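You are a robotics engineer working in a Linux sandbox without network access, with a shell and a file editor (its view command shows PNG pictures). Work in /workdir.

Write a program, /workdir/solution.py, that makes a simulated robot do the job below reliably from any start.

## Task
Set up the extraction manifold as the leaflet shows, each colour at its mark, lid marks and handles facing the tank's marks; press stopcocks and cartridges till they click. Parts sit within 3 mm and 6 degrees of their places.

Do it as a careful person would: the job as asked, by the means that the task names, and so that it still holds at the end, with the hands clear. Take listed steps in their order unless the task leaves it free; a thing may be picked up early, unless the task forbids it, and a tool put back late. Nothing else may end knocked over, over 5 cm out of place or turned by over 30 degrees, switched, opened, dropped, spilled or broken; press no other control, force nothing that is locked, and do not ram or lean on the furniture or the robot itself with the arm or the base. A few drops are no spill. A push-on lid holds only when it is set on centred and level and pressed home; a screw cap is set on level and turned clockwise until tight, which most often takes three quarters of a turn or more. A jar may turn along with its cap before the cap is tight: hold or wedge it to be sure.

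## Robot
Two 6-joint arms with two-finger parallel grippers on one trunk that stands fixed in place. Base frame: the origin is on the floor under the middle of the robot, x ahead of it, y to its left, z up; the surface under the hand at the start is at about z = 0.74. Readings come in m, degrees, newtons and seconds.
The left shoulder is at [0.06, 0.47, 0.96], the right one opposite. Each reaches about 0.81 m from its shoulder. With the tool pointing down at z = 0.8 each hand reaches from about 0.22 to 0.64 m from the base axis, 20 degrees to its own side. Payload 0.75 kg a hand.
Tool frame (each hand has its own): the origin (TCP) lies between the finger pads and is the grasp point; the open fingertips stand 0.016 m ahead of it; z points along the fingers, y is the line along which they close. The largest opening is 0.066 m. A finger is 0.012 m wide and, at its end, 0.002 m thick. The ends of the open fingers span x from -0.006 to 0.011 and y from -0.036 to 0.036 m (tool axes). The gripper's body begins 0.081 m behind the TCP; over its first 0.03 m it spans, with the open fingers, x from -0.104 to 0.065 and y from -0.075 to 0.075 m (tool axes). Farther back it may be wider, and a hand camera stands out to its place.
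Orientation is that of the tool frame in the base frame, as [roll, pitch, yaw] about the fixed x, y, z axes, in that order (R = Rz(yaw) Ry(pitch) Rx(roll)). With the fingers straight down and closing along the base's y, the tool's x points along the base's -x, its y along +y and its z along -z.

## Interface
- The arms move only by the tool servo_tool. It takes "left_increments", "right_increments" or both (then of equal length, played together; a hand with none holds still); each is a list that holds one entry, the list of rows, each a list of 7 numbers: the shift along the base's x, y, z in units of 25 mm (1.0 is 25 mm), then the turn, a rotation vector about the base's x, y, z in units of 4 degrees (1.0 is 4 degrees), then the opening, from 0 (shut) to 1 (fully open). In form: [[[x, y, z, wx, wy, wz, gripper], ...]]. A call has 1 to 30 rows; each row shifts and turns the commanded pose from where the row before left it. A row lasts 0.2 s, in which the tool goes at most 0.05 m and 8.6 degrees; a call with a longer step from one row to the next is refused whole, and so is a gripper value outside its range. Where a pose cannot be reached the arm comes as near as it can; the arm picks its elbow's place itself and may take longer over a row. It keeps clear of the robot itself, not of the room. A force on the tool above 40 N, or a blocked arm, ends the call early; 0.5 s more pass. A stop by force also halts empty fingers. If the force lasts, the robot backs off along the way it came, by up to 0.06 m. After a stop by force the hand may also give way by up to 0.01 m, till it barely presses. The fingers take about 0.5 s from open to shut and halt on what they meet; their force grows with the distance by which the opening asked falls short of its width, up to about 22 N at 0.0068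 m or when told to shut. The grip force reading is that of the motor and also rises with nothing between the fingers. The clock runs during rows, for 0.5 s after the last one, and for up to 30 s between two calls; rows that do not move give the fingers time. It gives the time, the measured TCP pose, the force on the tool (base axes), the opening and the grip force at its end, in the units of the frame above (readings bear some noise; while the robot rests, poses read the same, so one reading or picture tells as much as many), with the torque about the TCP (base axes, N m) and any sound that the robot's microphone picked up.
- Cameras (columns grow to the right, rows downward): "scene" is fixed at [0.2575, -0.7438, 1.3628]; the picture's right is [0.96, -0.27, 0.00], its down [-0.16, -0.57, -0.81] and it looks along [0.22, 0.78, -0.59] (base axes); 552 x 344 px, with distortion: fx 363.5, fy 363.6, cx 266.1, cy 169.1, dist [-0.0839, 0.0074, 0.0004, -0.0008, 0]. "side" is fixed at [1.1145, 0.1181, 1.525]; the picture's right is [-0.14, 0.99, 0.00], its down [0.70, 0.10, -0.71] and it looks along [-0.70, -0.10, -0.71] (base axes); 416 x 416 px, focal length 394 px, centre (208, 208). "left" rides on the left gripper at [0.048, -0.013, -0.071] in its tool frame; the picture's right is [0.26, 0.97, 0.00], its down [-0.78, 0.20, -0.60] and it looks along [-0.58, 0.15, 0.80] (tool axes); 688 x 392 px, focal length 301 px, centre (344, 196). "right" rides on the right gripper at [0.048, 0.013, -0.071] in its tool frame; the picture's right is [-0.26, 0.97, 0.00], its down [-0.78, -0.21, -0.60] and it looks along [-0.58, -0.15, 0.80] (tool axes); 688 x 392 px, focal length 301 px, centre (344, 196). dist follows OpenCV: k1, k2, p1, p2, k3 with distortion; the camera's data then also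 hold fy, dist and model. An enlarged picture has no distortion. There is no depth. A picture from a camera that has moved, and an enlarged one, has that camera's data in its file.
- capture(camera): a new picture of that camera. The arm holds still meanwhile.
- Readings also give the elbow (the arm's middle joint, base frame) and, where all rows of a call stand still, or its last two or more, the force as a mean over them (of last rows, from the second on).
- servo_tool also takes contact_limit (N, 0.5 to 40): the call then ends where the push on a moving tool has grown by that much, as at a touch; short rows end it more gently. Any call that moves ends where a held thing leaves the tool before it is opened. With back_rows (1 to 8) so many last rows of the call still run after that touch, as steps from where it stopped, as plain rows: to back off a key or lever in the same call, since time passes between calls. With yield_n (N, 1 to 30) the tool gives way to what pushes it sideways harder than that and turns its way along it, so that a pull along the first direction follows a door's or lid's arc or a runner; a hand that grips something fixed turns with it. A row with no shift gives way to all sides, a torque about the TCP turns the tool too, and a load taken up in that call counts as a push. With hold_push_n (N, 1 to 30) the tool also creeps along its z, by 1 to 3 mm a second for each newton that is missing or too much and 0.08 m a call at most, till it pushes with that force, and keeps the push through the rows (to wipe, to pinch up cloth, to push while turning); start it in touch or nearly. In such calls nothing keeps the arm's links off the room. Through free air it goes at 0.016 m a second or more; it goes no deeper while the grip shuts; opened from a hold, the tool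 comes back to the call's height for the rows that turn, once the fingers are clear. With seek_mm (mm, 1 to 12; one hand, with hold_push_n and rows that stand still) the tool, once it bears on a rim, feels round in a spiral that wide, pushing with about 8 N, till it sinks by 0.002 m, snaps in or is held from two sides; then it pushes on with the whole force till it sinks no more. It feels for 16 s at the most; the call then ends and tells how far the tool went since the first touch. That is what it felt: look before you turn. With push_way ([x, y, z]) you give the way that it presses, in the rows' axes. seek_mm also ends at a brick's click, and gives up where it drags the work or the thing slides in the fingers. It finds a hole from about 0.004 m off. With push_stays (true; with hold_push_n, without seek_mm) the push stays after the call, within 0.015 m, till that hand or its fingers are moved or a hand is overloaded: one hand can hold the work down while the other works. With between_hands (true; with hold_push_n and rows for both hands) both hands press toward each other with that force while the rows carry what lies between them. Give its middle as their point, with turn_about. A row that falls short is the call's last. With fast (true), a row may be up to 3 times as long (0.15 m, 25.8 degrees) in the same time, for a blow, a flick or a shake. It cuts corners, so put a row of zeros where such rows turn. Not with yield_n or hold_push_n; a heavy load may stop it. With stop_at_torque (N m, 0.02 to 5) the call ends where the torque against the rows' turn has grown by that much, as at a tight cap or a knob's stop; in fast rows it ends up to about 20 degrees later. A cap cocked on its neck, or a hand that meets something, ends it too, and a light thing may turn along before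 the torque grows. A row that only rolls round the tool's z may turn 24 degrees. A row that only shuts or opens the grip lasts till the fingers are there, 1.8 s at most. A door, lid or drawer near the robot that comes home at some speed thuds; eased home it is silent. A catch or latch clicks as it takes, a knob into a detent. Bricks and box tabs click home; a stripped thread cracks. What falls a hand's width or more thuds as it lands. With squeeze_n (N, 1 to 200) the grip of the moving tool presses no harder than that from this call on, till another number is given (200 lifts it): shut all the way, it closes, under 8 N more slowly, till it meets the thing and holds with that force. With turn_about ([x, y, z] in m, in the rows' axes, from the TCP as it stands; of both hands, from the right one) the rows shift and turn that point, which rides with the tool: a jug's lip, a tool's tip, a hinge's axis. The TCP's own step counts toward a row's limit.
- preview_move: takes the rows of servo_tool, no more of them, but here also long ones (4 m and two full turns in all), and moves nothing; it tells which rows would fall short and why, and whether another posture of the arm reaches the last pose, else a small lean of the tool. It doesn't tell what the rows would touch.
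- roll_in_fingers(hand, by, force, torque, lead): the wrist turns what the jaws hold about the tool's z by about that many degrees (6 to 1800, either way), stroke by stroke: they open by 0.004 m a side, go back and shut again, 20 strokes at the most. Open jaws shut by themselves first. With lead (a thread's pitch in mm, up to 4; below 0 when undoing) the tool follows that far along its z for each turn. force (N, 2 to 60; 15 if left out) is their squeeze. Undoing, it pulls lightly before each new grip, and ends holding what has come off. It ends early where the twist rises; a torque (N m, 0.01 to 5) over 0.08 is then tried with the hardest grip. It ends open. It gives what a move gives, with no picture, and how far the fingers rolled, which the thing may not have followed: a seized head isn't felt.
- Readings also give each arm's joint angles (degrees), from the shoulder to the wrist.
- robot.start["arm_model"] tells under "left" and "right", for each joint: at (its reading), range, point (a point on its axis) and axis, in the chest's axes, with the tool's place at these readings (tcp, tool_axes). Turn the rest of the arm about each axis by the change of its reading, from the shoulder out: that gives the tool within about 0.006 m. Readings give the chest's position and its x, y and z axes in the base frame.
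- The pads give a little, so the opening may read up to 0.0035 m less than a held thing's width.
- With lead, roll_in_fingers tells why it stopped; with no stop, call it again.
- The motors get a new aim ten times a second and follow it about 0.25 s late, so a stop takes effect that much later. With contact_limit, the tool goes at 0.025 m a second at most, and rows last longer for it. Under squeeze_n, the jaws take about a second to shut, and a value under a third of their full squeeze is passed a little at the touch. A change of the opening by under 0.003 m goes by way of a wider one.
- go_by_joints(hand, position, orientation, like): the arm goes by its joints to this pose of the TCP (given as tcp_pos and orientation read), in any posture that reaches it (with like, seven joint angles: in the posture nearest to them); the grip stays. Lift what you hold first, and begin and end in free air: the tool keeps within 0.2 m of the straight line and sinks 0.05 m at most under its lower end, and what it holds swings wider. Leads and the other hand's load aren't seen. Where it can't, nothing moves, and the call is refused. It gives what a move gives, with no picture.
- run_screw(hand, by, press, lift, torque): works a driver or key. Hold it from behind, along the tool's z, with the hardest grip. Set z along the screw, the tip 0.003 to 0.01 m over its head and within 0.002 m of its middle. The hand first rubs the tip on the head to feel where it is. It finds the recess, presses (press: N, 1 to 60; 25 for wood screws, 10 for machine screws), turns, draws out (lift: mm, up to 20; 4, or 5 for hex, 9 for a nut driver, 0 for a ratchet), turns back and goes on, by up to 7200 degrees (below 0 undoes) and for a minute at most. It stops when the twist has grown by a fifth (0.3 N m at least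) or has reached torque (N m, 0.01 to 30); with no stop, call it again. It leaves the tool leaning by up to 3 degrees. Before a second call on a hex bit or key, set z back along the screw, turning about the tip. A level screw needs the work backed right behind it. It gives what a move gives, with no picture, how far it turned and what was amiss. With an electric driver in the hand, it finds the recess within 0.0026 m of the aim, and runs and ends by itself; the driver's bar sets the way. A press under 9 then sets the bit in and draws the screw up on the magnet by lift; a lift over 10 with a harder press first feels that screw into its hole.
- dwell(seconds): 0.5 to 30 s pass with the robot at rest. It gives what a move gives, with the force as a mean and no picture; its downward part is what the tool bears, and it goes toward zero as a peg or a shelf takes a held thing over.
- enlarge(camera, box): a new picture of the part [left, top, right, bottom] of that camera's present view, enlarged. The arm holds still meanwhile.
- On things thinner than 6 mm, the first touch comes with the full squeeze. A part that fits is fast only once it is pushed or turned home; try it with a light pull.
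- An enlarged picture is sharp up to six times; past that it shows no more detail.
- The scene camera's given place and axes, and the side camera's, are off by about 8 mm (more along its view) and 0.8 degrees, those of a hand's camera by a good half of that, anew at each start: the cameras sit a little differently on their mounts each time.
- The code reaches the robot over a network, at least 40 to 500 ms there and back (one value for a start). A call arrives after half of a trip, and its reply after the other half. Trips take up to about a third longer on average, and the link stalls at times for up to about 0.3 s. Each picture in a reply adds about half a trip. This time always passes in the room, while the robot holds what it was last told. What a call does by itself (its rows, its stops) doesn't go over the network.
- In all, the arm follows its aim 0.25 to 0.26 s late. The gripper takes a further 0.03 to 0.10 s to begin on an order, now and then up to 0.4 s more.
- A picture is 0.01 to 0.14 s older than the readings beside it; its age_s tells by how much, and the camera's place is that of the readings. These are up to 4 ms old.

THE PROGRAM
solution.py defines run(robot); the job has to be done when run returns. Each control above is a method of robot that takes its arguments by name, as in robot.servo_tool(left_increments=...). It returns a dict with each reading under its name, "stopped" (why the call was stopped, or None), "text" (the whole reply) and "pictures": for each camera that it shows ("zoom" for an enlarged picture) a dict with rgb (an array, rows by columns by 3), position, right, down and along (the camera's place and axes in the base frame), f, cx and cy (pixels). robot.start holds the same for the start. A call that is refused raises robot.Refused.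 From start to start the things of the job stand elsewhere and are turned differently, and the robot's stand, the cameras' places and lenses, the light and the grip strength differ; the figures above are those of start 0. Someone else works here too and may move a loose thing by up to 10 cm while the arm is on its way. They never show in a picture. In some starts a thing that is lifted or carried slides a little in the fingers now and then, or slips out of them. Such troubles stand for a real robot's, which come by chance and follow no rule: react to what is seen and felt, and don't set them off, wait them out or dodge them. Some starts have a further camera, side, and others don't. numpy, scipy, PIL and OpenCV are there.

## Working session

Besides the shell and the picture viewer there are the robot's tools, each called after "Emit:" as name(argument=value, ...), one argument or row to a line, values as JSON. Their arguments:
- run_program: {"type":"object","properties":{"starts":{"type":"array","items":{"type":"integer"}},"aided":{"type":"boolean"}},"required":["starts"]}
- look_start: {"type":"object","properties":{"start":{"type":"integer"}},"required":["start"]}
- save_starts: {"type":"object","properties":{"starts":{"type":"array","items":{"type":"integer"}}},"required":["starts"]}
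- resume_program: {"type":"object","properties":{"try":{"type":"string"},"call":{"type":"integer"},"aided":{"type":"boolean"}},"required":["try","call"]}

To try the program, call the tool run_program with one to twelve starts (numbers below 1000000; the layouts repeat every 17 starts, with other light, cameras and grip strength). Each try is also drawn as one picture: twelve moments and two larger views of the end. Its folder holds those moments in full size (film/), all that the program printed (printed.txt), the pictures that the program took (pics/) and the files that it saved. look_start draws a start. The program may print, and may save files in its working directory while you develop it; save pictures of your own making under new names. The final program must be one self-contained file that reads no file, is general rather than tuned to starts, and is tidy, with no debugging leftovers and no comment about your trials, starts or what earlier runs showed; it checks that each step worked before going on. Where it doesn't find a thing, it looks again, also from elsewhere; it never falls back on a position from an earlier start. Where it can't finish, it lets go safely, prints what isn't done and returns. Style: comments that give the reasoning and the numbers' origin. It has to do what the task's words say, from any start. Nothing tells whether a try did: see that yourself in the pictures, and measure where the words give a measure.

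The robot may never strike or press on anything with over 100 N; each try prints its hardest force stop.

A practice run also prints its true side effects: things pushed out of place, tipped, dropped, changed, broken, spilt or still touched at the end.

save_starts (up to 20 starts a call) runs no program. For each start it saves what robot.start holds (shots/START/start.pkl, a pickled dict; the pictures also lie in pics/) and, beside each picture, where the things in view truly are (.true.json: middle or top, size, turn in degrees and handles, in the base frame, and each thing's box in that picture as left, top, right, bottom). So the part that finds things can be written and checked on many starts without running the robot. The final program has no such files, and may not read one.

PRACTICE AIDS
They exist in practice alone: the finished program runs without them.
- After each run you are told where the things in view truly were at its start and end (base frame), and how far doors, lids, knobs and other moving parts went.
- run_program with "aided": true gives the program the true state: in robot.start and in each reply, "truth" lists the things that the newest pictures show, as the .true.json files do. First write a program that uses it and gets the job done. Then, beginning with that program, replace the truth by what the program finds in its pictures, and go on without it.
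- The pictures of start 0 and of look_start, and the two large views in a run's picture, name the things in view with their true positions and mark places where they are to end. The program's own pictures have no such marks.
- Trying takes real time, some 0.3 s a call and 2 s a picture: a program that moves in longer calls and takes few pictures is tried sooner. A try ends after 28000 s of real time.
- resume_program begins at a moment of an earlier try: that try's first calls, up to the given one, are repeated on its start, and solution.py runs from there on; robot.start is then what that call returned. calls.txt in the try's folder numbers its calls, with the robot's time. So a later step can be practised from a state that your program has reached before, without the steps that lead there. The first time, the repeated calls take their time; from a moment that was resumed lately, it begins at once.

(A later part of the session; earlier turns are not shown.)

```bash
cd /workdir; cat src/i_plan.py
```

```text
# ------------------------------------------------------------------------------------------
# Choosing grasps. A part must be taken as it lies and set down upright, far from the shoulders,
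# so one grasp seldom serves for both. Then it goes from hand to hand, once or twice.
# ------------------------------------------------------------------------------------------

APPROACH = 45 * MM  # the straight last stretch toward a grasp
EASY_ROOM = 5 * MM  # about twice what the hand misses its aim by
HANDOVER_COST, STOPOVER_COST, HOPELESS = 1.5, 2.5, 50
AROUND = 24         # grasps round an axis, 15 degrees apart


def strain(value, easy, impossible):
    """A cost: none while the value is easy, up to 1 at the impossible, and infinite beyond."""
    share = np.nan_to_num((easy - value) / (easy - impossible), nan=2)
    return np.where(share > 1, np.inf, np.maximum(share, 0) ** 2)


def reach(arm, hands):
    """Cost of passing through a few hand poses, given along the stack's last axis."""
    q = np.nan_to_num(arm.linkage.posture(hands), nan=np.pi)
    margin = np.minimum(q - JOINT_RANGE[0], JOINT_RANGE[1] - q).min(-1)
    # A nearly straight elbow or wrist needs large joint moves for small corrections.
    cost = (strain(margin / DEG, 19, 4) + strain(q[..., 2] / DEG, 50, 26)
            + 0.08 * (q[..., 3] ** 2 + 0.5 * q[..., 5] ** 2))
    return cost.max(-1) + strain(np.ptp(q, axis=-2).max(-1) / DEG, 30, 70)


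class Grasps:
    """Hand poses in a part's frame, each with the width gripped and a cost."""

    def __init__(self, poses, widths, costs):
        self.poses = poses.reshape(-1, 4, 4)
        self.widths, self.costs = [np.broadcast_to(v, poses.shape[:-2]).ravel() for v in (widths, costs)]

    @staticmethod
    def joined(sets):
        return Grasps(*map(np.concatenate, zip(*[(grasps.poses, grasps.widths, grasps.costs) for grasps in sets])))

    def __getitem__(self, index):
        return Grasps(self.poses[index], self.widths[index], self.costs[index])

    def plus(self, costs):
        return Grasps(self.poses, self.widths, self.costs + costs)

    def cheapest(self, count):
        order = np.argsort(self.costs, kind="stable")[:count]
        return self[order[np.isfinite(self.costs[order])]]


def round_grasps(x, height, width, leans, cost=0.0, deep=4, around=np.arange(AROUND) * 360 / AROUND):
    """Grasps across an upright cylinder (mm). Lean 0 comes from above, 90 from the side; the hand's
    camera may be on either side, and the fingertips reach deep beyond the axis."""
    lean, flip, side = np.meshgrid(leans, [0, 180], around, indexing="ij")
    poses = (shift(x * MM, 0, height * MM) @ turn(2, side * DEG) @ turn(1, (180 - lean) * DEG)
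             @ turn(2, flip * DEG) @ shift(z=deep * MM))
    return Grasps(poses, width * MM, cost)


class Relay:
    """The ways to pass a part from grasps of one arm to grasps of the other. costs begins as a
    hopeful guess from reach alone; check() works one pair out in full."""
    TURNS = Rotation.random(500, random_state=0).as_matrix()

    def __init__(self, cell, part, giver, given, taken):
        self.cell, self.part, self.arms, self.sets = cell, part, (giver, cell.other(giver)), (given, taken)
        ahead = max(0.36, cell.bench[0, 0] + 0.08)  # over the bench, in case it falls
        self.sites = shift(np.resize([ahead, ahead + 0.08], len(self.TURNS)), 0, 1.0 + part.shape.radius / 2)
        self.sites[:, :3, :3] = self.TURNS
        self.sites = self.sites @ shift(*-part.shape.middle)
        self.reaches = [reach(arm, (self.sites @ grasps.poses[:, None])[:, :, None]).astype(np.float32)
                        for arm, grasps in zip(self.arms, self.sets)]
        facing = angle_between(given.poses[:, None, :3, 2], taken.poses[:, :3, 2]) / DEG
        along = np.abs(given.poses[:, None, :3, 3] - taken.poses[:, :3, 3]).max(-1)
        self.fixed = given.costs[:, None] + taken.costs + strain(facing, 110, 55) + strain(along, 12 * MM, 6 * MM)
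        self.costs = self.fixed + [(row + self.reaches[1]).min(1) for row in self.reaches[0]]
        self.checked = {}

    def check(self, i, j):
        pair = self.sets[0][i], self.sets[1][j]
        between = inverse(pair[0].poses[0]) @ pair[1].poses[0]
        spare, backs = 2 * self.part.spare, shift(z=np.array([0, -0.2, -0.5]) * APPROACH)
        room = ROOMY
        for holder, mover, pose in ((pair[0], pair[1], between), (pair[1], pair[0], inverse(between))):
            still = [(Hand.at(holder.widths[0]).body, np.eye(4))]
            for gap, poses in ((mover.widths[0], pose[None]), (mover.widths[0] + spare, pose @ backs)):
                hand = Hand.at(gap)
                if room > 0:
                    room = min(room, self.cell.room(carry(poses, hand.points), hand.radii, still, bench=False).min())
        cost, site = self.fixed[i, j] + 2 * strain(room, EASY_ROOM, 1 * MM), None
        if np.isfinite(cost):
            sites = self.sites[np.argsort(self.reaches[0][i] + self.reaches[1][j])[:6]]
            extra = np.zeros(len(sites))
            for arm, grasp in zip(self.arms, pair):
                hands, hand = (sites @ grasp.poses[0])[:, None] @ shift(z=[-APPROACH, 0]), Hand.at(WIDE_OPEN / 2)
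                room = self.cell.room(carry(hands, hand.points[::5]), hand.radii[::5], self.cell.obstacles([self.part]))
                extra += reach(arm, hands) + strain(room.min(1), ROOMY, ROOMY / 2)
            cost, site = cost + extra.min(), sites[extra.argmin()]
        self.costs[i, j], self.checked[i, j] = cost, site


class Plan:
    """How a part gets to its seat: the first grasp and, unless that will do, the site to which the
    part is taken, for the other hand's grasp or else to be laid down there."""

    def __init__(self, cost=np.inf, arm=None, grasp=None, next_grasp=None, site=None):
        self.cost, self.arm, self.grasp, self.next_grasp, self.site = cost, arm, grasp, next_grasp, site

    def __lt__(self, other):
        return self.cost < other.cost


class Planner:
    def __init__(self, cell):
        self.cell = cell
        self.finishes = {}

    def crowding(self, part, hands, widths, costs, graze=0.0):
        """The costs with what it adds that the opened hand comes near other things at these poses.
        The fingertips may come nearer by graze."""
        obstacles, room = self.cell.obstacles([part]), np.where(np.isfinite(costs), ROOMY, 0)
        for width in np.unique(widths):
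            hand = Hand.at(part.opening(width))
            radii = hand.radii - np.interp(hand.points[:, 2], [-20 * MM, -5 * MM], [0, graze])
            # A thin sample of the hand's points comes first, as it rules out most poses.
            for k, stride in [(0, 15), (0, 1)] + [(k, 3) for k in range(1, hands.shape[1])]:
                left = np.flatnonzero((widths == width) & (room > 0))
                for some in np.array_split(left, len(left) // (60 * stride) + 1) if len(left) else ():
                    points = carry(hands[some, k], hand.points[::stride])
                    room[some] = np.minimum(room[some], Cell.room(points, radii[::stride], obstacles, most=EASY_ROOM))
        return costs + 2 * strain(room, EASY_ROOM, 0.5 * MM)

    def picking(self, arm, part, grasps, pose):
        """Cost of taking the part with each grasp from this pose, or of laying it there."""
        at = pose @ grasps.poses
        way = at[:, None] @ shift(z=np.array([0, -0.4, -1]) * APPROACH)
        costs = reach(arm, np.concatenate([way, (shift(z=part.lift) @ at)[:, None]], 1))
        costs[np.isinf(grasps.costs)] = np.inf
        return self.crowding(part, way, grasps.widths, costs, 2.5 * MM)  # the soft arm touches the bench gently

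    def placing(self, arm, part, at, widths):
        """Cost of seating the part with the hand ending at each of these poses in the frame of its base."""
        way = part.base.pose @ shift(z=np.array([0, 0.15, 0.4, 1]) * part.hover) @ at[:, None]
        return self.crowding(part, way[:, :3], np.broadcast_to(widths, len(at)), reach(arm, way))

    def finishing(self, arm, part):
        """Cost of seating the part with each of its grasps, in the best of its seats."""
        key = arm, part, len(self.cell.manifold())
        base, costs = self.finishes.get(key, (None, None))
        if base is None or np.abs(base - part.base.pose).max() > 0.012:
            grasps = part.grasps
            costs, seating = np.full(len(grasps.costs), np.inf), part.seating(grasps.poses)
            stride = AROUND if part.round else 1
            for seat, penalty in zip(part.seats[::stride], part.seat_costs[::stride]):
                tried = np.flatnonzero(np.isfinite(seating + grasps.costs) & (costs > penalty))
                if len(tried):
                    found = self.placing(arm, part, seat @ grasps.poses[tried], grasps.widths[tried])
                    costs[tried] = np.minimum(costs[tried], found + penalty)
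                if part.round:
                    costs = np.repeat(costs.reshape(-1, AROUND).min(1), AROUND)
            self.finishes[key] = base, costs = part.base.pose, costs + seating
        return costs

    def seat_for(self, arm, part):
        """The best seat for the part as the arm holds it, and its cost."""
        grasp = inverse(arm.in_hand)
        if part.plugged:
            return part.seat @ turn(2, part.round * part.spin), 0.0
        costs = self.placing(arm, part, part.seats @ grasp, arm.gap) + part.seat_costs + part.seating(grasp)
        return part.seats[costs.argmin()], costs.min()

    def relayed(self, part, arm, sets):
        """The best plan through these sets of grasps, held by the arm and the other one in turn."""
        if not all(len(grasps.costs) for grasps in sets):
            return Plan()
        relays = [Relay(self.cell, part, giver, given, taken)
                  for giver, given, taken in zip((arm, self.cell.other(arm)), sets, sets[1:])]
        best = Plan()
        for count in range(2500):
            totals = relays[0].costs.min(0) + (relays[1].costs.min(1) if len(relays) > 1 else 0)
            j = totals.argmin()
            if totals[j] + HANDOVER_COST * len(relays) >= best.cost or (count > 300 and best.arm):
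                break
            pairs = [(relays[0].costs[:, j].argmin(), j)] + [(j, relay.costs[j].argmin()) for relay in relays[1:]]
            for relay, pair in zip(relays, pairs):
                if pair not in relay.checked:
                    relay.check(*pair)
            cost = sum(relay.costs[pair] for relay, pair in zip(relays, pairs)) + HANDOVER_COST * len(relays)
            if cost < best.cost:
                best = Plan(cost - 1e-6, arm, sets[0][pairs[0][0]], sets[1][j], relays[0].checked[pairs[0]])
        return best

    def carrying(self, part):
        """The best plan in which the part is not laid down on the way."""
        cell, grasps, holder = self.cell, part.grasps, self.cell.holder(part)
        ends = {arm: grasps.plus(self.finishing(arm, part)) for arm in cell.arms}
        starts = self.holds(part)
        if holder:  # a little keener on the grasp in hand than on a fresh one, so that it isn't passed to and fro
            plans = [Plan(self.seat_for(holder, part)[1] - 1, holder, starts[holder])]
        else:
            direct = {arm: end.plus(self.picking(arm, part, end, part.pose)).cheapest(1) for arm, end in ends.items()}
            plans = [Plan()] + [Plan(best.costs[0], arm, best) for arm, best in direct.items() if len(best.costs)]
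        for handovers, (arm, start) in itertools.product((1, 2), starts.items()):
            last = ends[cell.other(arm) if handovers == 1 else arm].cheapest(250)
            least = np.min(start.costs, initial=np.inf) + np.min(last.costs, initial=np.inf) + HANDOVER_COST * handovers
            if part.light and not part.plugged and least + 0.7 * handovers < min(plans).cost:
                plans.append(self.relayed(part, arm, [start] + [self.middles(part)] * (handovers - 1) + [last]))
        return min(plans)

    def plan(self, part):
        plan = self.carrying(part)
        least = min(self.finishing(arm, part).min() for arm in self.cell.arms) + 2 * HANDOVER_COST * part.light
        if plan.cost > least + STOPOVER_COST and not part.plugged:
            plan = min(plan, self.stopover(part))
        return plan

    def middles(self, part):
        return part.grasps.plus(self.cell.random.uniform(0, 0.5, len(part.grasps.costs))).cheapest(150)

    def holds(self, part):
        """For each arm, the best ways to hold the part as it is now, whatever is to follow."""
        holder, holds = self.cell.holder(part), {}
        if holder:
            return {holder: Grasps(inverse(holder.in_hand), holder.gap, 0.0)}
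        for arm in self.cell.arms:
            holds[arm] = part.grasps.plus(self.picking(arm, part, part.grasps, part.pose))
            if part.round:  # all grasps round its axis lead on alike, so only the best of each ring counts
                rings = holds[arm].costs.reshape(-1, AROUND)
                holds[arm] = holds[arm].plus(np.where(rings > rings.min(1, keepdims=True), np.inf, 0).ravel())
        if part.light and min(grasps.costs.min() for grasps in holds.values()) > 1.2:
            for arm in holds:
                far = part.far_grasps.plus(self.picking(arm, part, part.far_grasps, part.pose))
                holds[arm] = Grasps.joined([holds[arm], part.by_pads(far.cheapest(600))])
        return {arm: grasps.cheapest(120) for arm, grasps in holds.items() if np.isfinite(grasps.costs).any()}

    def free_places(self, part):
        """Poses of the part just over the bench or a board, clear of all else; those near the middle come first."""
        cell, holder, obstacles = self.cell, self.cell.holder(part), self.cell.obstacles([part])
        # Well off the bench's edge, and short of the boxes that stand along its far side.
        low, high = cell.bench[0] + 0.04, np.minimum(cell.bench[1] - 0.04, cell.bench[0] + (0.48, np.inf))
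        # It is laid as it would lie by itself, or else hung straight down from the fingers and left to topple.
        attitudes = [rest for rest in part.rests if abs(rest[2, 2]) < 0.9] or part.rests
        for k in range(20000):
            hung = holder and part.light and k > 600 and k % 2
            pose = turn(1, np.pi) @ holder.in_hand if hung else cell.random.choice(attitudes)
            pose = turn(2, cell.random.uniform(0, 2 * np.pi)) @ pose
            pose[:2, 3] = (low + high) / 2 + (high - low) * cell.random.uniform(-0.5, 0.5, 2) * min(0.5 + k / 1000, 1)
            if holder and not part.light and k < 100:  # a heavy part that is slipping is best put down close by
                pose = shift(*part.pose[:2, 3] + cell.random.normal(0, 2 * MM * k, 2)) @ turn(2, heading(part.pose[:3, 0]))
            pose[2, 3] += BENCH + 1.5 * MM - carry(pose, part.shape.corners)[:, 2].min()
            skin = carry(pose, part.shape.skin[::3])
            if any((np.abs(carry(inverse(board.pose), skin)) < board.shape.half)[:, :2].all()
                   for board in cell.boards if not board.lost):
                pose[2, 3] += BOARD_TOP * MM
                skin[:, 2] = np.maximum(skin[:, 2], BENCH + 13 * MM) + BOARD_TOP * MM
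            if (skin[:, :2].clip(low, high) == skin[:, :2]).all() and cell.room(skin, 0, obstacles, False) > 12 * MM:
                yield pose

    def layings(self, part):
        """Plans that lay the part down somewhere else."""
        holds = {arm: grasps for arm, grasps in self.holds(part).items() if len(grasps.costs)}
        for site in itertools.islice(self.free_places(part), 500 * bool(holds)):
            options = [(arm, grasps.plus(self.picking(arm, part, grasps, site))) for arm, grasps in holds.items()]
            plan = min(Plan(grasps.costs.min() + STOPOVER_COST, arm, grasps.cheapest(1), site=site) for arm, grasps in options)
            if plan < Plan():
                yield plan

    def stopover(self, part):
        """The best plan to lay the part down, with what it costs to go on from there."""
        onward = {arm: part.grasps.plus(0 if part.light else self.finishing(arm, part)) for arm in self.cell.arms}
        choices = []
        for plan in self.layings(part):
            hope = min(grasps.plus(self.picking(arm, part, grasps, plan.site)).costs.min() for arm, grasps in onward.items())
            choices.append((plan.cost + min(hope, HOPELESS), plan))
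            if sum(cost < HOPELESS for cost, _ in choices) == 20:
                break
        plans = [plan for _, plan in sorted(choices)[:4]]
        for plan in plans:
            with self.cell.supposing(part, plan.site):
                plan.cost += min(self.carrying(part).cost, HOPELESS)
        return min(plans, default=Plan())

    def making_way(self, part, origin):
        """The best plan to slide the tank away from a part that it hems in, by under 5 cm and 30 degrees from its origin."""
        cell, tank, plans = self.cell, self.cell.tank, [Plan()]
        others, holds = cell.obstacles(cell.manifold()), self.holds(tank)
        for far, way, spin in itertools.product((30, 38), turn(2, np.arange(0, 360, 30) * DEG), (0, -9, 9, -18, 18)):
            site = shift(*far * MM * way[:3, 0]) @ origin @ turn(2, spin * DEG)
            if cell.room(carry(site, tank.shape.skin), 0, others, bench=False) > 5 * MM:
                with cell.supposing(tank, site):
                    cost = min((grasps.costs[0] for grasps in self.holds(part).values()), default=np.inf)
                    for arm, grasps in holds.items() if np.isfinite(cost) else ():
                        grasps = grasps.plus(self.picking(arm, tank, grasps, site) + cost + (far + abs(spin)) / 100)
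                        plans.append(Plan(grasps.costs.min(), arm, grasps.cheapest(1), site=site))
        return min(plans)

    def vantages(self, arm, part, count=3000):
        """Joint angles, each with a cost, from which the arm's camera looks at the part crosswise to the other one."""
        cell, other = self.cell, self.cell.other(arm)
        target = part.pose[:3, 3]
        around, roll = cell.random.uniform(0, 2 * np.pi, (2, count))
        slant, far = cell.random.uniform(25, 75, count) * DEG, cell.random.uniform(0.17, 0.3, count) + part.shape.radius
        # The target is put 18 degrees up in the picture, above the fingers.
        cameras = (shift(*target) @ turn(2, around) @ turn(1, np.pi - slant) @ turn(2, roll) @ shift(z=-far)
                   @ turn(0, -18 * DEG))
        hands = cameras @ inverse(arm.linkage.lens)
        joints = arm.linkage.posture(hands)
        parallel = unit(target - cameras[:, :3, 3]) @ unit(target - other.linkage.camera(other.joints)[:3, 3])
        costs = reach(arm, hands[:, None]) + parallel ** 2 + 0.3 * np.nan_to_num(np.abs(joints - arm.joints)).max(1)
        for k in np.argsort(costs)[:min(500, np.isfinite(costs).sum())]:
            if cell.room_along(arm, joints[k][None])[0] > 0.9 * ROOMY:
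                yield joints[k], costs[k]
```

```bash
cd /workdir; cat src/j_parts.py src/k_steps.py
```

```text
# ------------------------------------------------------------------------------------------
# The parts: where each belongs, how it may lie about, and how it may be held.
# ------------------------------------------------------------------------------------------

class Part(Thing):
    """A thing to be set into its base. Heights are counted up from its seat there, in mm as given."""
    light = False   # may go from hand to hand
    round = False   # any turn about its axis will do
    stopcock = None  # of a part that is pressed till it clicks: itself, or the one that it goes into
    spare = 5 * MM  # how far the open fingers stand off it
    lift = 40 * MM  # raises it clear of where it was
    spins = (0,)    # the turns (degrees) in which it sits right
    rests = [np.eye(4)]  # the poses in which it may lie on the bench
    droops = (4, -4, 8, -8, 15, -15)  # how far (degrees) it may have tipped lengthwise since it was last seen
    doubtful_spins = ()  # by how much it may be turned otherwise than it was seen to be
    drops = (0,)    # heights from which it may be let slide down, where the fingers cannot follow

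    def __init__(self, name, shape, grasps, base=None, seat=(0, 0), catches=(0,), hover=45, **more):
        """catches: the heights at which some edge of it must pass a rim; hover: where it is clear of all."""
        super().__init__(name, shape, **more)
        self.base, self.catches, self.hover = base, np.array(catches) * MM, hover * MM
        spins = np.arange(AROUND) * 360 / AROUND if self.round else self.spins
        drop, spin = [v.ravel() for v in np.meshgrid(self.drops, spins, indexing="ij")]
        self.seat = shift(seat[0] * MM, 0, seat[1] * MM)
        self.seats = shift(z=drop * MM) @ self.seat @ turn(2, spin * DEG)
        self.seat_costs = (drop / 14) ** 2
        # How it may come to rest if it falls at its seat: in it, on a rim, or with one end on a rim.
        self.snags = [self.seat @ shift(z=height) for height in np.r_[0, self.catches]]
        self.snags += [self.seat @ shift(z=catch / 2) @ turn(1, end * np.arcsin(catch / 2 / shape.half[0]))
                       for catch in self.catches for end in (-1, 1) if not self.light]
        self.foot = shape.corners[shape.corners[:, 2] < 1 * MM]
        if base:  # the stretch of the base's plate that is to be in view when the part goes in
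            self.surroundings = base.plate.corners.clip(*(self.seat[:3, 3] + [[-1], [1]] * np.r_[shape.half[0] + 0.02, 1, 1]))
        self.grasps = self.by_pads(grasps)

    def by_pads(self, grasps):
        """The grasps, with those ruled out in which more of the hand than its pads would touch the part."""
        room = np.zeros(len(grasps.costs))
        for width in np.unique(grasps.widths):
            some = grasps.widths == width
            points = carry(grasps.poses[some], Hand.at(width + 3 * MM).points[::2])
            room[some] = Cell.room(points, 0, [(self.shape, np.eye(4))], bench=False, most=1 * MM)
        return grasps.plus(np.where(room < 0.5 * MM, np.inf, 0))

    @property
    def spin(self):
        """How far it is turned from the tank's marks."""
        return heading((inverse(self.base.pose) @ self.pose)[:3, 0])

    @property
    def home(self):
        """Its pose when seated, turned as it is now."""
        return self.base.pose @ self.seat @ turn(2, self.spin)

    def opening(self, width):
        return min(width + 2 * self.spare, WIDE_OPEN)

    def seating(self, grasps):
        """What it costs to seat it with these grasps, apart from reach and room."""
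        return strain(angle_between(grasps[..., :3, 2], -UP) / DEG, 0, 110)


class Tank(Part):
    """It is only ever slid aside."""
    lift = 0.0

    def __init__(self):
        # The open fingers clear it by only 3 mm a side, so they best come steeply, by the shortest way along it.
        grasps = [round_grasps(x, TANK_RIM - 7, 60, [lean], abs(x) / 200 + (lean / 45) ** 2, around=(0, 180))
                  for x in (-105, -90, -45, 0, 45, 90) for lean in range(0, 80, 10)]
        shape = tank_shape()
        super().__init__("tank", shape, Grasps.joined(grasps), plate=shape.solids[0], flat=True)


class Rack(Part):
    spare, lift, spins, drops = 2.5 * MM, 100 * MM, (0, 180), (0, 6, 12, 18, 25)

    def __init__(self, tank):
        # By one post, closing along the rack: held across, it would swing down between the pads.
        grasps = [round_grasps(x, POST_TOP - down, 12, range(0, 70, 10), abs(skew) / 60, around=(90 + skew, 270 + skew))
                  for x in span(2 * POST_X) for skew in range(-20, 30, 10) for down in (8, 13, 18)]
        shape, rim = rack_shape(), TANK_RIM - TANK_FLOOR
        super().__init__("rack", shape, Grasps.joined(grasps), tank, (0, TANK_FLOOR), (rim, rim - 15, rim - 47),
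                         rim + 25, plate=shape.solids[2])

    def seating(self, grasps):
        """With only the end of its post between the pads, it droops more and more."""
        return super().seating(grasps) + 4 * strain(POST_TOP - grasps[..., 2, 3] / MM, 22, 7)


class Lid(Part):
    lift = 70 * MM

    def __init__(self, tank):
        # Best across its middle: held by a port, it droops by some degrees.
        shape, grasps = lid_shape(), [round_grasps(0, LID_TOP - 3, 60, range(0, 70, 10), around=(0, 180))]
        grasps += [round_grasps(x, PORT_TOP - 3.5, 11.5, range(0, 70, 10), 1.2, deep=1) for x in (-20, 20)]
        super().__init__("lid", shape, Grasps.joined(grasps), tank, (0, TANK_RIM - LID_UNDERSIDE), (19,),
                         plate=shape.solids[0])


class SmallPart(Part):
    light, droops = True, ()
    lying = ()  # the tilts and rolls (degrees) in which it comes to rest, and in how many headings to try each
    waists = ()  # where it may be held: height and width (mm), the least and most lean (degrees), and a cost

    def __init__(self, kind, colour, shape, base, height, catches, hover=45):
        grasps, self.far_grasps = self.grasps_every(360 // AROUND, 4), self.grasps_every(5, 1.5).plus(0.4)
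        super().__init__(f"{COLOURS[colour]} {kind}", shape, grasps, base, (SEATS[colour], height), catches, hover)
        self.colour = colour
        self.tint = [solid for solid in shape.solids if solid.paint == colour][-1].corners.mean(0)
        rests = [turn(2, 2 * np.pi * k / count) @ turn(0, tilt * DEG) @ turn(2, roll * DEG)
                 for tilt, roll, count in self.lying for k in range(count)]
        self.rests = [shift(z=-carry(rest, shape.corners)[:, 2].min()) @ rest for rest in rests]

    def grasps_every(self, degrees, deep):
        """At the edge of an arm's reach the fingers come slantwise, which takes finer steps and a shallower grip."""
        return Grasps.joined([round_grasps(0, height, width, range(least, most + 1, degrees), cost, deep,
                                           range(0, 360, degrees)) for height, width, least, most, cost in self.waists])


class Tube(SmallPart):
    round, spare, lift, drops = True, 3.5 * MM, 90 * MM, (0, 6, 12, 18, 25, 32)
    lying = (0, 0, 1), (90, 0, 18)
    waists = (75, 16, 0, 90, 0), (75, 16, 7, 60, 0), (50, 16, 45, 120, 0)

    def __init__(self, colour, rack):
        super().__init__("tube", colour, tube_shape(colour), rack, RACK_FLOOR,
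                         (RACK_DECK - RACK_FLOOR, 18 - RACK_FLOOR), hover=115)


class Stopcock(SmallPart):
    lying = (124, 0, 18), (41, 0, 18), (90, 90, 18), (90, -90, 18), (90, 180, 12), (180, 0, 12), (0, 0, 12)
    doubtful_spins = range(30, 360, 30)  # its handle may have been hidden
    waists = (26, 12, 0, 120, 0), (11, 13, 60, 180, 0)

    def __init__(self, colour, lid):
        super().__init__("stopcock", colour, stopcock_shape(colour), lid, PORT_TOP - PLUG, (PLUG,))
        self.stopcock = self


class Cartridge(SmallPart):
    round = True
    lying = (88, 0, 48), (0, 0, 1), (180, 0, 1)
    waists = (22, 16, 45, 135, 0), (52, 16, 45, 135, 0.5)

    def __init__(self, stopcock):
        super().__init__("cartridge", stopcock.colour, cartridge_shape(stopcock.colour), stopcock.base,
                         PORT_TOP + STOPCOCK_TOP - 2 * PLUG, (PLUG,))
        self.stopcock = stopcock


# ------------------------------------------------------------------------------------------
# Taking, passing on and letting go.
# ------------------------------------------------------------------------------------------

EMPTY = 4 * MM  # shut fingers that read less than this hold none of the parts


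def held_prior(arm):
    """How well a held part's pose is known: the pads centre it, but it may slide and swing between them."""
    frame = np.kron(np.eye(2), arm.hand[:3, :3])
    return frame @ np.diag(np.r_[np.array([3, 1, 3]) * MM, np.array([4, 10, 4]) * DEG] ** -2.0) @ frame.T


class Handler:
    def __init__(self, cell, finder):
        self.cell, self.finder = cell, finder

    def sight(self, arm, part):
        """A close look at the part; tells whether it was about as thought."""
        before = part.pose @ shift(*part.shape.middle)
        if not (self.sight_held if self.cell.holder(part) else self.sight_lying)(arm, part):
            raise Trouble(f"the {part.name} is not where it was thought to be")
        distance, angle = apart(before, part.pose @ shift(*part.shape.middle))
        return distance < 9 * MM and angle < 10 * DEG

    def sight_lying(self, arm, part):
        cell = self.cell
        view = cell.view(arm, part.corners, 15 * MM)
        cell.reconsider([view], part, 15 * MM, part.prior)
        fit = cell.fit(view, part, 15 * MM)
        if part.light and fit.merit < 0.72:
            other = self.finder.try_rests(view, part, view.project(carry(part.pose, part.tint))[0], part.corners[:, 2].min())
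            fit = other if other.merit > max(SPOTTED, fit.merit + 0.08) else fit
        if fit.sound:
            cell.place(part, fit.pose)
        else:
            cell.lose(part)
        return fit.sound

    def sight_held(self, arm, part):
        """See, with either arm's camera, how the part sits in the fingers."""
        cell, holder = self.cell, self.cell.holder(part)
        if holder.gap < EMPTY:
            raise Trouble(f"the {part.name} has slipped out")
        view = cell.view(arm, part.corners, 15 * MM)
        reach, prior = (8 * MM, held_prior(arm)) if arm is holder else (15 * MM, belief(6, 6, 6, 6))
        cell.reconsider([view], part, reach, prior)
        fit = cell.fit(view, part, reach, prior)
        if fit.sound:
            cell.place(part, fit.pose)
        return fit.sound

    def close_on(self, arm, part, grasp):
        """Grip the part; does not, and says so, if a close look shows that the grasp needs planning anew."""
        pose, width = grasp.poses[0], grasp.widths[0]
        arm.opening = part.opening(width)
        self.cell.go(arm, arm.joints_for(part.pose @ pose @ shift(z=-APPROACH)))
        covered = self.cell.lid.seated and part in self.cell.manifold()
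        if not self.sight(arm, self.cell.lid if covered else part):
            return False
        target = part.pose @ pose
        arm.settle(target @ shift(z=-15 * MM - width / 4), 1.5 * MM, loose=target[:3, 2])
        arm.glide(target, 8 * MM)
        self.take_hold(arm, part, target, width)
        return True

    @staticmethod
    def take_hold(arm, part, target, width):
        arm.settle(target, 1.2 * MM, tries=3)
        arm.grip(0)
        if arm.gap < max(EMPTY, width / 2):
            part.plugged = False
            raise Trouble(f"the fingers missed the {part.name}")
        off_centre = (inverse(arm.hand) @ target)[1, 3]
        arm.load, arm.in_hand = part, shift(y=-off_centre) @ inverse(arm.hand) @ part.pose

    def pick(self, arm, part, grasp):
        other = self.cell.other(arm)
        self.cell.park(other)
        self.finder.scan(other)
        if part.lost or not self.close_on(arm, part, grasp):
            return False
        if part.lift and not part.plugged:
            arm.glide(shift(z=part.lift) @ arm.hand)
        return True

    def hand_over(self, part, plan):
        cell, giver, taker = self.cell, plan.arm, self.cell.other(plan.arm)
        offer = giver.joints_for(plan.site @ plan.grasp.poses[0])
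        if cell.room_along(giver, offer[None])[0] < 0.9 * ROOMY:
            cell.park(taker)
        cell.go(giver, offer)
        if not self.close_on(taker, part, plan.next_grasp):
            return False
        self.let_go(giver)
        self.withdraw(giver)
        cell.park(giver)
        return True

    def lay_down(self, arm, site):
        part, hand = arm.load, site @ inverse(arm.in_hand)
        self.cell.park(self.cell.other(arm))
        self.cell.go(arm, arm.joints_for(shift(z=part.lift) @ hand))
        arm.settle(shift(z=12 * MM) @ hand, 2 * MM)
        arm.glide(hand, 6 * MM, free=False)
        self.let_go(arm)
        self.withdraw(arm)
        self.sight(arm, part)

    def slide_tank(self, plan):
        """Drag the tank to the plan's site. The soft arm trails, so it is aimed beyond by what is still missing."""
        cell, arm, tank = self.cell, plan.arm, self.cell.tank
        if not self.pick(arm, tank, plan.grasp):
            return
        arm.load, goal, beyond = None, plan.site @ inverse(arm.in_hand), np.zeros(6)
        for _ in range(6):
            arm.glide(nudged(goal, beyond), 6 * MM, free=False)
            missing = step_between(arm.hand, goal)
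            beyond += missing * [0.7, 0.7, 0.7, 0, 0, 0.35]
            if np.linalg.norm(missing[:2]) < 4 * MM or np.isnan(arm.linkage.posture(nudged(goal, beyond))).any():
                break
        arm.glide(arm.hand, free=False)
        arm.grip(WIDE_OPEN)
        cell.place(tank, arm.hand @ arm.in_hand)
        cell.place(tank, tank.resting()[0])
        self.withdraw(arm)
        self.sight(arm, cell.lid if cell.lid.seated else tank)

    def let_go(self, arm):
        """Open wider than for taking where there is room, as the soft arm sways when it sets off."""
        part, arm.load = arm.load, None
        if part.plugged:
            part.pose = part.home
        obstacles = self.cell.obstacles([part], self.cell.other(arm))
        for extra in (13, 9, 5, 1):
            opening = part.opening(arm.gap + extra * MM)
            if Cell.room(carry(arm.hand, Hand.at(opening).points), Hand.at(opening).radii, obstacles) > EASY_ROOM:
                break
        arm.grip(opening)

    def withdraw(self, arm):
        """Back out by the roomiest of the straight ways between backward and upward."""
        ways = []
        for share, length in itertools.product(np.linspace(0, 1, 5), (APPROACH, APPROACH / 2)):
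            way = unit(share * UP - (1 - share) * arm.hand[:3, 2] + 1e-3)
            with contextlib.suppress(Trouble):
                path = arm.straight_path(shift(*way * length) @ arm.hand, 9 * MM)
                room = self.cell.room_along(arm, path)
                ways.append((3 * room.min() + room.mean() + 0.1 * length, path))
        if ways:
            arm.follow(max(ways, key=lambda way: way[0])[1])

    def get_clear(self):
        """After trouble: note what has been lost from the fingers, and back both hands into the open."""
        cell = self.cell
        for arm in sorted(cell.arms, key=lambda arm: bool(arm.load)):
            arm.grip(0 if arm.load else min(arm.gap + 10 * MM * (arm.opening == 0), WIDE_OPEN))
            if arm.load and arm.load.plugged:
                self.let_go(arm)
            if arm.load and arm.gap < EMPTY:
                cell.lose(arm.load)
                arm.load.pose, arm.load = None, None
                arm.grip(10 * MM)
            for _ in range(3):
                if cell.room_along(arm, arm.joints[None])[0] < ROOMY / 2:
                    self.withdraw(arm)
```

```bash
cd /workdir; cat src/l_fit.py src/m_job.py
```

```text
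# ------------------------------------------------------------------------------------------
# Measuring with both hands' cameras where a part is from its seat. Each picture shows the part
# and what it goes into, so the errors of the arms' readings drop out.
# ------------------------------------------------------------------------------------------

class Gauge:
    def __init__(self, cell, arm, part, seat):
        self.cell, self.arm, self.watcher, self.part, self.seat = cell, arm, cell.other(arm), part, seat
        self.guides = [part.base] + [part.stopcock] * (part.stopcock not in (None, part))

    def at(self, height):
        return self.part.base.pose @ shift(z=height) @ self.seat

    def offsets(self):
        """How far each point of the part's foot is from its place when seated."""
        return carry(self.part.pose, self.part.foot) - carry(self.at(0), self.part.foot)

    def height(self):
        return self.offsets()[:, 2].max()

    def spin(self):
        return step_between(self.at(0), self.part.pose)[5]

    def priors(self):
        """Unknown are the steps, about the part's foot, of the part, of the manifold and of the watcher's camera."""
        return [held_prior(self.arm) if self.arm.load is self.part else belief(4, 6, 4, 8),
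                belief(10, 2, 0.3, 3), belief(4, 2, 0.3, 0.6)]

    def pooled(self, fits):
        """The normal equations for the unknown steps from fits, each given with its view and thing."""
        information, pull = block_diag(*self.priors()), np.zeros(18)
        for view, thing, fit in fits:
            shares = [thing is self.part, thing is not self.part, -(view.arm is self.watcher)]
            rates = np.kron(shares, step_rates(self.part.pose[:3, 3], fit.pose[:3, 3]))
            step, trust = fit.verdict(0.15 * MM)
            information += rates.T @ trust @ rates
            pull += rates.T @ trust @ (step_between(thing.pose, fit.pose) + step)
        return information, pull

    def measure(self, reach=6 * MM):
        """Look, and correct the poses of the part and the manifold; tells whether the part was seen."""
        cell, part, priors = self.cell, self.part, self.priors()
        zone = np.r_[part.corners, carry(part.base.pose, part.surroundings)]
        views = [cell.view(looker, zone, reach + 6 * MM) for looker in (self.arm, self.watcher)]
        if not part.plugged and (reach > 8 * MM or not part.light):
            cell.reconsider(views, part, reach, belief(6, 6, 6, 6))
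        unknown, thought = (part, cell.tank, views[1]), (part.pose, cell.tank.resting()[0], views[1].pose)
        for slack, loose in ((reach, belief(6, 4, 4, 8)), (2 * MM, belief(2, 2, 2, 4)), (0, belief(0.5, 0.5, 1, 2))):
            fits = []
            for view, thing in itertools.product(views, [part] + self.guides):
                watched = view.arm is self.watcher
                prior = loose + (belief(99, 99, 0.6, 3) if thing is not part else priors[0] * (not watched))
                fit = cell.fit(view, thing, slack * (1 + 0.5 * watched), prior)
                fits += [(view, thing, fit)] * bool(fit.sound)
            information, pull = self.pooled(fits)
            foot = shift(*part.pose[:3, 3])
            pull += np.concatenate([prior @ step_between(foot, first @ inverse(now.pose) @ foot)
                                    for prior, first, now in zip(priors, thought, unknown)])
            poses = [nudged(foot, step) @ inverse(foot) @ now.pose
                     for step, now in zip(np.linalg.solve(information, pull).reshape(3, 6), unknown)]
            cell.place(cell.tank, poses[1])
            cell.place(part, poses[0], alone=True)
            views[1].pose = poses[2]
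        seen = [thing for _, thing, _ in fits]
        if not any(guide in seen for guide in self.guides):
            cell.lose(part.base)
            raise Trouble(f"the {part.base.name} is not where it was")
        return part in seen

    def foreseen(self, arm):
        """The fits that a picture from where the arm stands should give."""
        view, fits = self.cell.view_of(arm, arm.wide), []
        for thing in [self.part] + self.guides:
            outline = Outline(self.cell.screen(view, thing), thing.shape, thing.pose)
            rates = 4 * outline.rates(thing.pose[:3, 3])  # enlarged, edges are good to a quarter of a pixel
            fits.append((view, thing, Fit(thing.pose, outline, 1.0, rates.T @ rates)))
        return fits

    def ranked(self, vantages):
        """The watcher's joint angles, best first: little error to expect, and many plain edges about the seat."""
        own, part, choices = self.foreseen(self.arm), self.part, []
        foot = part.pose[:3, 3]
        across = np.vstack([np.kron([1, -1, 0], step_rates(foot, point)[:2]) for point in carry(part.pose, part.foot)])
        for joints, cost in vantages:
            with self.watcher.supposing(joints):
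                fits = self.foreseen(self.watcher)
            information, _ = self.pooled([entry for entry in own + fits if entry[2].count > 20])
            cost += 3 * np.log(np.trace(across @ np.linalg.solve(information, across.T)))
            for outline in (fit.outline for _, _, fit in fits):
                near = np.linalg.norm(outline.points - foot, axis=1) < part.shape.half[0] + 35 * MM
                cost -= 2 * np.log(3 + np.sum(near * np.where(outline.either_way, 0.4, 1)))
            choices.append((cost, joints))
        return [joints for _, joints in sorted(choices, key=lambda choice: choice[0])]


# ------------------------------------------------------------------------------------------
# Setting a part into its seat. The holes leave about a millimetre, and the arm lands no better
# than that. A part that lands on a rim is lifted and set down again: rubbing it in would drag
# the tank along.
# ------------------------------------------------------------------------------------------

# Where to aim, in the base's frame, after each miss: a measurement may be a millimetre or two off.
NUDGES = 1.4 * MM * np.array([(0, 0), (0, 1), (0, -1), (0, 0), (1, 0), (-1, 0),
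                              (0, 0), (1, 1), (-1, -1), (0, 0), (-1, 1), (1, -1)])


class Fitter(Gauge):
    def __init__(self, handler, planner, arm):
        seat = planner.seat_for(arm, arm.load)[0]
        self.handler, self.planner, self.drop = handler, planner, seat[2, 3] - arm.load.seat[2, 3]
        super().__init__(handler.cell, arm, arm.load, shift(z=-self.drop) @ seat)

    def hand_at(self, height):
        return self.at(height) @ inverse(self.arm.in_hand)

    def approach(self):
        """The watcher makes sure of the base; then the part is brought over it."""
        cell, arm, part = self.cell, self.arm, self.part
        self.watcher.opening = WIDE_OPEN
        cell.park(self.watcher)
        self.handler.finder.scan(self.watcher)
        if part.base.lost:
            raise Trouble("the tank is not where it was")
        part.offered = True
        cell.go(arm, arm.joints_for(self.hand_at(part.hover)))
        self.post_watcher()
        if arm.gap < EMPTY or not self.measure(15 * MM) or np.isinf(part.seating(inverse(arm.in_hand))):
            raise Trouble(f"the {part.name} has slipped in the fingers")

    def post_watcher(self):
        cell, arm, part = self.cell, self.arm, self.part
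        hands = np.array([self.hand_at(height) for height in (part.catches[0] + 3 * MM, part.hover, self.drop)])
        self.watcher.opening = WIDE_OPEN
        with arm.supposing(arm.joints_for(hands[0])):
            vantages = self.ranked(itertools.islice(self.planner.vantages(self.watcher, part), 120))
        for joints in vantages[:20]:
            with self.watcher.supposing(joints):
                room = cell.room(carry(hands, Hand.at(arm.gap).points), 7 * MM, cell.obstacles(cell.known(), self.watcher))
            with contextlib.suppress(Trouble):
                if room.min() > ROOMY / 2:
                    return cell.go(self.watcher, joints)

    def poise(self, height, tolerance, aside=(0, 0)):
        points = carry(self.arm.in_hand, np.r_[self.part.foot, 40 * MM * np.eye(3)])
        self.arm.settle(shift(*aside) @ self.hand_at(height), tolerance, points, UP, tries=6)

    def enter(self, catch, first):
        """Bring the part's edge past the rim that it meets at this height."""
        arm, part = self.arm, self.part
        depth, downhill = max(catch - 7 * MM, self.drop - 1 * MM), np.zeros(2)
        for peck, nudge in enumerate(NUDGES):
            aside = downhill + part.base.pose[:2, :2] @ nudge
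            if peck or first:
                if not nudge.any():
                    self.poise(catch + 4 * MM, 1.5 * MM)
                    self.measure()
                self.poise(catch + 3 * MM, 0.9 * MM, aside)
            arm.glide(shift(*aside) @ self.hand_at(depth), 5 * MM, free=False)
            if not part.light:
                # A long part swings in the fingers, so the hand does not feel it catch; its caught end stays high.
                self.measure()
                downhill = np.clip(downhill + part.pose[:2, 2] * 0.4 * MM / DEG, -3 * MM, 3 * MM)
            if self.height() < (catch + depth) / 2 or arm.gap < EMPTY:
                return
        raise Trouble(f"the {part.name} does not go in")

    def insert(self):
        """Put the part in and let go; tells whether it was felt to go in."""
        self.approach()
        for catch in self.part.catches[self.part.catches > self.drop + 3 * MM]:
            self.enter(catch, catch == self.part.catches[0])
        self.arm.glide(self.hand_at(self.drop - 1 * MM), 5 * MM, free=False)
        felt = self.arm.gap > EMPTY
        self.handler.let_go(self.arm)
        return felt and self.part.light

    def fit_in(self):
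        part = self.part
        felt = self.insert()
        self.cell.place(part, part.home, alone=True)
        self.handler.withdraw(self.arm)
        if not self.measure(8 * MM) and not felt:
            self.cell.lose(part)
            raise Trouble(f"the {part.name} is not in its place")
        self.check()
        play = np.zeros(2) if part.light else np.clip(self.offsets().mean(0)[:2], -2 * MM, 2 * MM)
        # The rack's holes are counted from the tank's first mark, whichever way round it went in.
        part.pose, part.seated = shift(*play) @ part.base.pose @ part.seat @ turn(2, self.spin()), True

    def check(self):
        """Once past its rims, a part has less play than the 3 mm allowed."""
        if self.height() > min(0.6 * self.part.catches.min(), 8 * MM) or np.abs(self.offsets()[:, :2]).max() > 8 * MM:
            raise Trouble(f"the {self.part.name} does not sit right")


class Plugger(Fitter):
    """For stopcocks and cartridges. A pull or side push of 1.5 N undoes a stopcock's click, and then it may turn."""

    def __init__(self, handler, planner, arm):
        super().__init__(handler, planner, arm)
        self.missing = self.cell.missing_clicks  # clicks that other parts lack are not this one's concern

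    @property
    def clicked(self):
        return self.cell.missing_clicks <= self.missing

    def press(self):
        """Press harder and harder till it clicks: a stopcock does by 7 N, a cartridge by 11 N."""
        cell, arm, part = self.cell, self.arm, self.part
        touching, tip = arm.joints, part.pose[:3, 3]
        for force in (2, 4, 7, 11, 16):
            arm.bear_down(force, tip, touching)
            if cell.missing_clicks < 0 and (part is part.stopcock or force >= 11):
                break
        if part.plugged:  # then it has clicked by now, though a sound between two calls goes unheard
            arm.clicks += cell.missing_clicks - min(cell.missing_clicks, self.missing)
        arm.clicks += min(cell.missing_clicks + 1, 0)
        if force > 2:  # the hand would spring down as it opens
            arm.bear_down(2.5, tip, arm.joints)

    def line_up(self, nudge):
        part, height = self.part, self.part.catches[0] + 5 * MM
        self.poise(height + 2 * MM, 2 * MM)
        self.measure()
        self.poise(height, 1.6 * MM)
        for _ in range(3):
            aside = np.r_[part.base.pose[:2, :2] @ nudge, 0]
            self.arm.ease_onto(self.arm.in_hand[:3, 3], self.at(height)[:3, 3] + aside)
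            if self.arm.gap < EMPTY or not self.measure(4 * MM):
                raise Trouble(f"the {part.name} has slipped in the fingers")
            if np.linalg.norm((self.offsets().mean(0) - aside)[:2]) < 0.9 * MM:
                break

    def sight_stopcock(self):
        """See how the stopcock's handle stands and, after a pop, whether the stopcock is still in its socket."""
        stopcock = self.part.stopcock
        gauge = Gauge(self.cell, self.arm, stopcock, stopcock.seat)
        seen = gauge.measure()
        if self.cell.missing_clicks > 0 and not self.part.plugged and not (seen and gauge.height() < PLUG * MM):
            stopcock.plugged, stopcock.seated, stopcock.lost = False, False, not seen
            raise Trouble(f"the {stopcock.name} has come out")
        stopcock.pose = stopcock.home

    def plug(self):
        cell, part = self.cell, self.part
        for nudge in NUDGES[:7]:
            self.line_up(nudge)
            if cell.missing_clicks > 0 and part.stopcock.seated:
                self.sight_stopcock()
            self.missing = cell.missing_clicks - 1
            self.arm.lower(self.height() + 1 * MM)
            self.press()
            if (self.measure() or self.clicked) and self.height() < (4.5 if self.clicked else 2.5) * MM:
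                part.plugged, self.missing = True, min(self.missing, cell.missing_clicks)
                return
            self.guides = self.guides[:1]  # the stopcock might come up with the cartridge
        raise Trouble(f"the {part.name} does not go in")

    def insert(self):
        arm, part = self.arm, self.part
        if part.plugged:
            self.post_watcher()
            self.press()
        else:
            self.approach()
            self.plug()
        for corrections in range(6):
            grasp, width = inverse(part.base.pose) @ self.hand_at(0), arm.gap
            self.handler.let_go(arm)
            self.sight_stopcock()
            # A cartridge spins freely in its stopcock, so only the stopcock itself can be turned right. Of the
            # 6 degrees allowed, some are kept for the error of the measurement and for what the cartridge does.
            askew = part.spin * (part is part.stopcock)
            if self.clicked and abs(askew) < (2.5 + 0.2 * corrections) * DEG or corrections == 5:
                return True
            self.handler.take_hold(arm, part, part.base.pose @ grasp, width)
            arm.glide(self.at(-1 * MM) @ turn(2, -askew) @ inverse(self.at(0)) @ arm.hand, free=False)
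            self.press()

    def check(self):
        if not self.clicked:
            self.part.plugged = self.height() < PLUG * MM
            raise Trouble(f"the {self.part.name} has popped")


# ------------------------------------------------------------------------------------------
# The job.
# ------------------------------------------------------------------------------------------

class Job:
    def __init__(self, robot):
        self.cell = cell = Cell(robot)
        self.finder, self.planner = Finder(cell), Planner(cell)
        self.handler = Handler(cell, self.finder)
        self.steps = [[cell.rack], cell.tubes, [cell.lid], cell.stopcocks, cell.cartridges]  # as on the leaflet
        self.slides = []  # the poses from which the tank has been slid

    def advance(self, part):
        """Take the part one move nearer to its seat."""
        cell, handler = self.cell, self.handler
        plan = self.planner.plan(part)
        if not plan < Plan():
            self.make_way(part)
        elif plan.arm.load is not part:
            handler.pick(plan.arm, part, plan.grasp)
        elif plan.next_grasp:
            handler.hand_over(part, plan)
        elif plan.site is not None:
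            handler.lay_down(plan.arm, plan.site)
        else:
            (Plugger if part.stopcock else Fitter)(handler, self.planner, plan.arm).fit_in()
        if cell.holder(part) and not part.plugged:
            handler.sight_held(cell.holder(part), part)

    def make_way(self, part):
        plan = Plan()
        if len(self.slides) < 4 and not (part.plugged or self.cell.holder(part)):
            self.slides.append(self.cell.tank.pose)
            plan = self.planner.making_way(part, self.slides[0])
        if not plan < Plan():
            raise Trouble(f"there is no way to take the {part.name} to its place")
        self.handler.slide_tank(plan)

    def put_aside(self, part):
        plan = self.planner.stopover(part)
        if not plan < Plan():
            raise Trouble(f"there is no room to lay the {part.name} down")
        self.handler.lay_down(plan.arm, plan.site)

    def install(self, part):
        """Take the part to its seat; one that is plugged already is gripped, pressed and turned right again."""
        part.seated, troubles = False, 0
        for _ in range(16):
            try:
                self.finder.search([part, part.base])
                if part.lost or part.base.lost or part not in self.due():
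                    break
                self.advance(part)
            except Trouble as trouble:
                print(f"{part.name}: {trouble}")
                troubles += 1
                self.recover(part, give_up=troubles % 3 == 0)
            if part.seated or troubles >= (4 if part.plugged else 6):
                break
        if not part.seated:
            self.recover(part, give_up=True)
            part.seated = part.plugged

    def recover(self, part, give_up):
        for _ in range(3):
            with contextlib.suppress(Trouble):
                self.handler.get_clear()
                holder = self.cell.holder(part)
                if holder:
                    seen = any(self.handler.sight_held(arm, part) for arm in (holder, self.cell.other(holder)))
                    if give_up or not seen:
                        self.put_aside(part)
                return

    def due(self):
        """The parts still missing from the first step that is not done."""
        return next(filter(None, ([part for part in step if not part.seated] for step in self.steps)), [])

    def assemble(self):
        cell, tries = self.cell, collections.Counter()
        self.finder.survey()
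        unsure = list(cell.cartridges)
        while self.due() or (unsure and cell.missing_clicks > 0):
            # A pop does not tell where it came from: then the cartridges are pressed again, one after the other.
            part = min(self.due(), key=tries.__getitem__) if self.due() else unsure.pop()
            if tries[part] == 3:
                return
            tries[part] += 1
            self.install(part)
            if part.seated and part.stopcock and abs(part.stopcock.spin) > 4.5 * DEG:
                self.install(part.stopcock)

    def stand_back(self):
        for arm in self.cell.arms * 2:
            with contextlib.suppress(Trouble):
                if arm.load:
                    self.recover(arm.load, give_up=True)
                self.cell.park(arm)


def run(robot):
    job = Job(robot)
    try:
        job.assemble()
    except (Trouble, robot.Refused) as trouble:
        print(f"Stopped: {trouble}")
    job.stand_back()
    undone = [f"the {part.name} is not in its place" for step in job.steps for part in step if not part.seated]
    undone += ["a stopcock or cartridge has not clicked"] * (job.cell.missing_clicks > 0)
    undone += [f"the {part.name}'s handle is askew" for part in job.cell.stopcocks
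               if part.seated and abs(part.spin) > 6 * DEG]
    print("Not done: " + "; ".join(undone) if undone else "The manifold is set up.")
```

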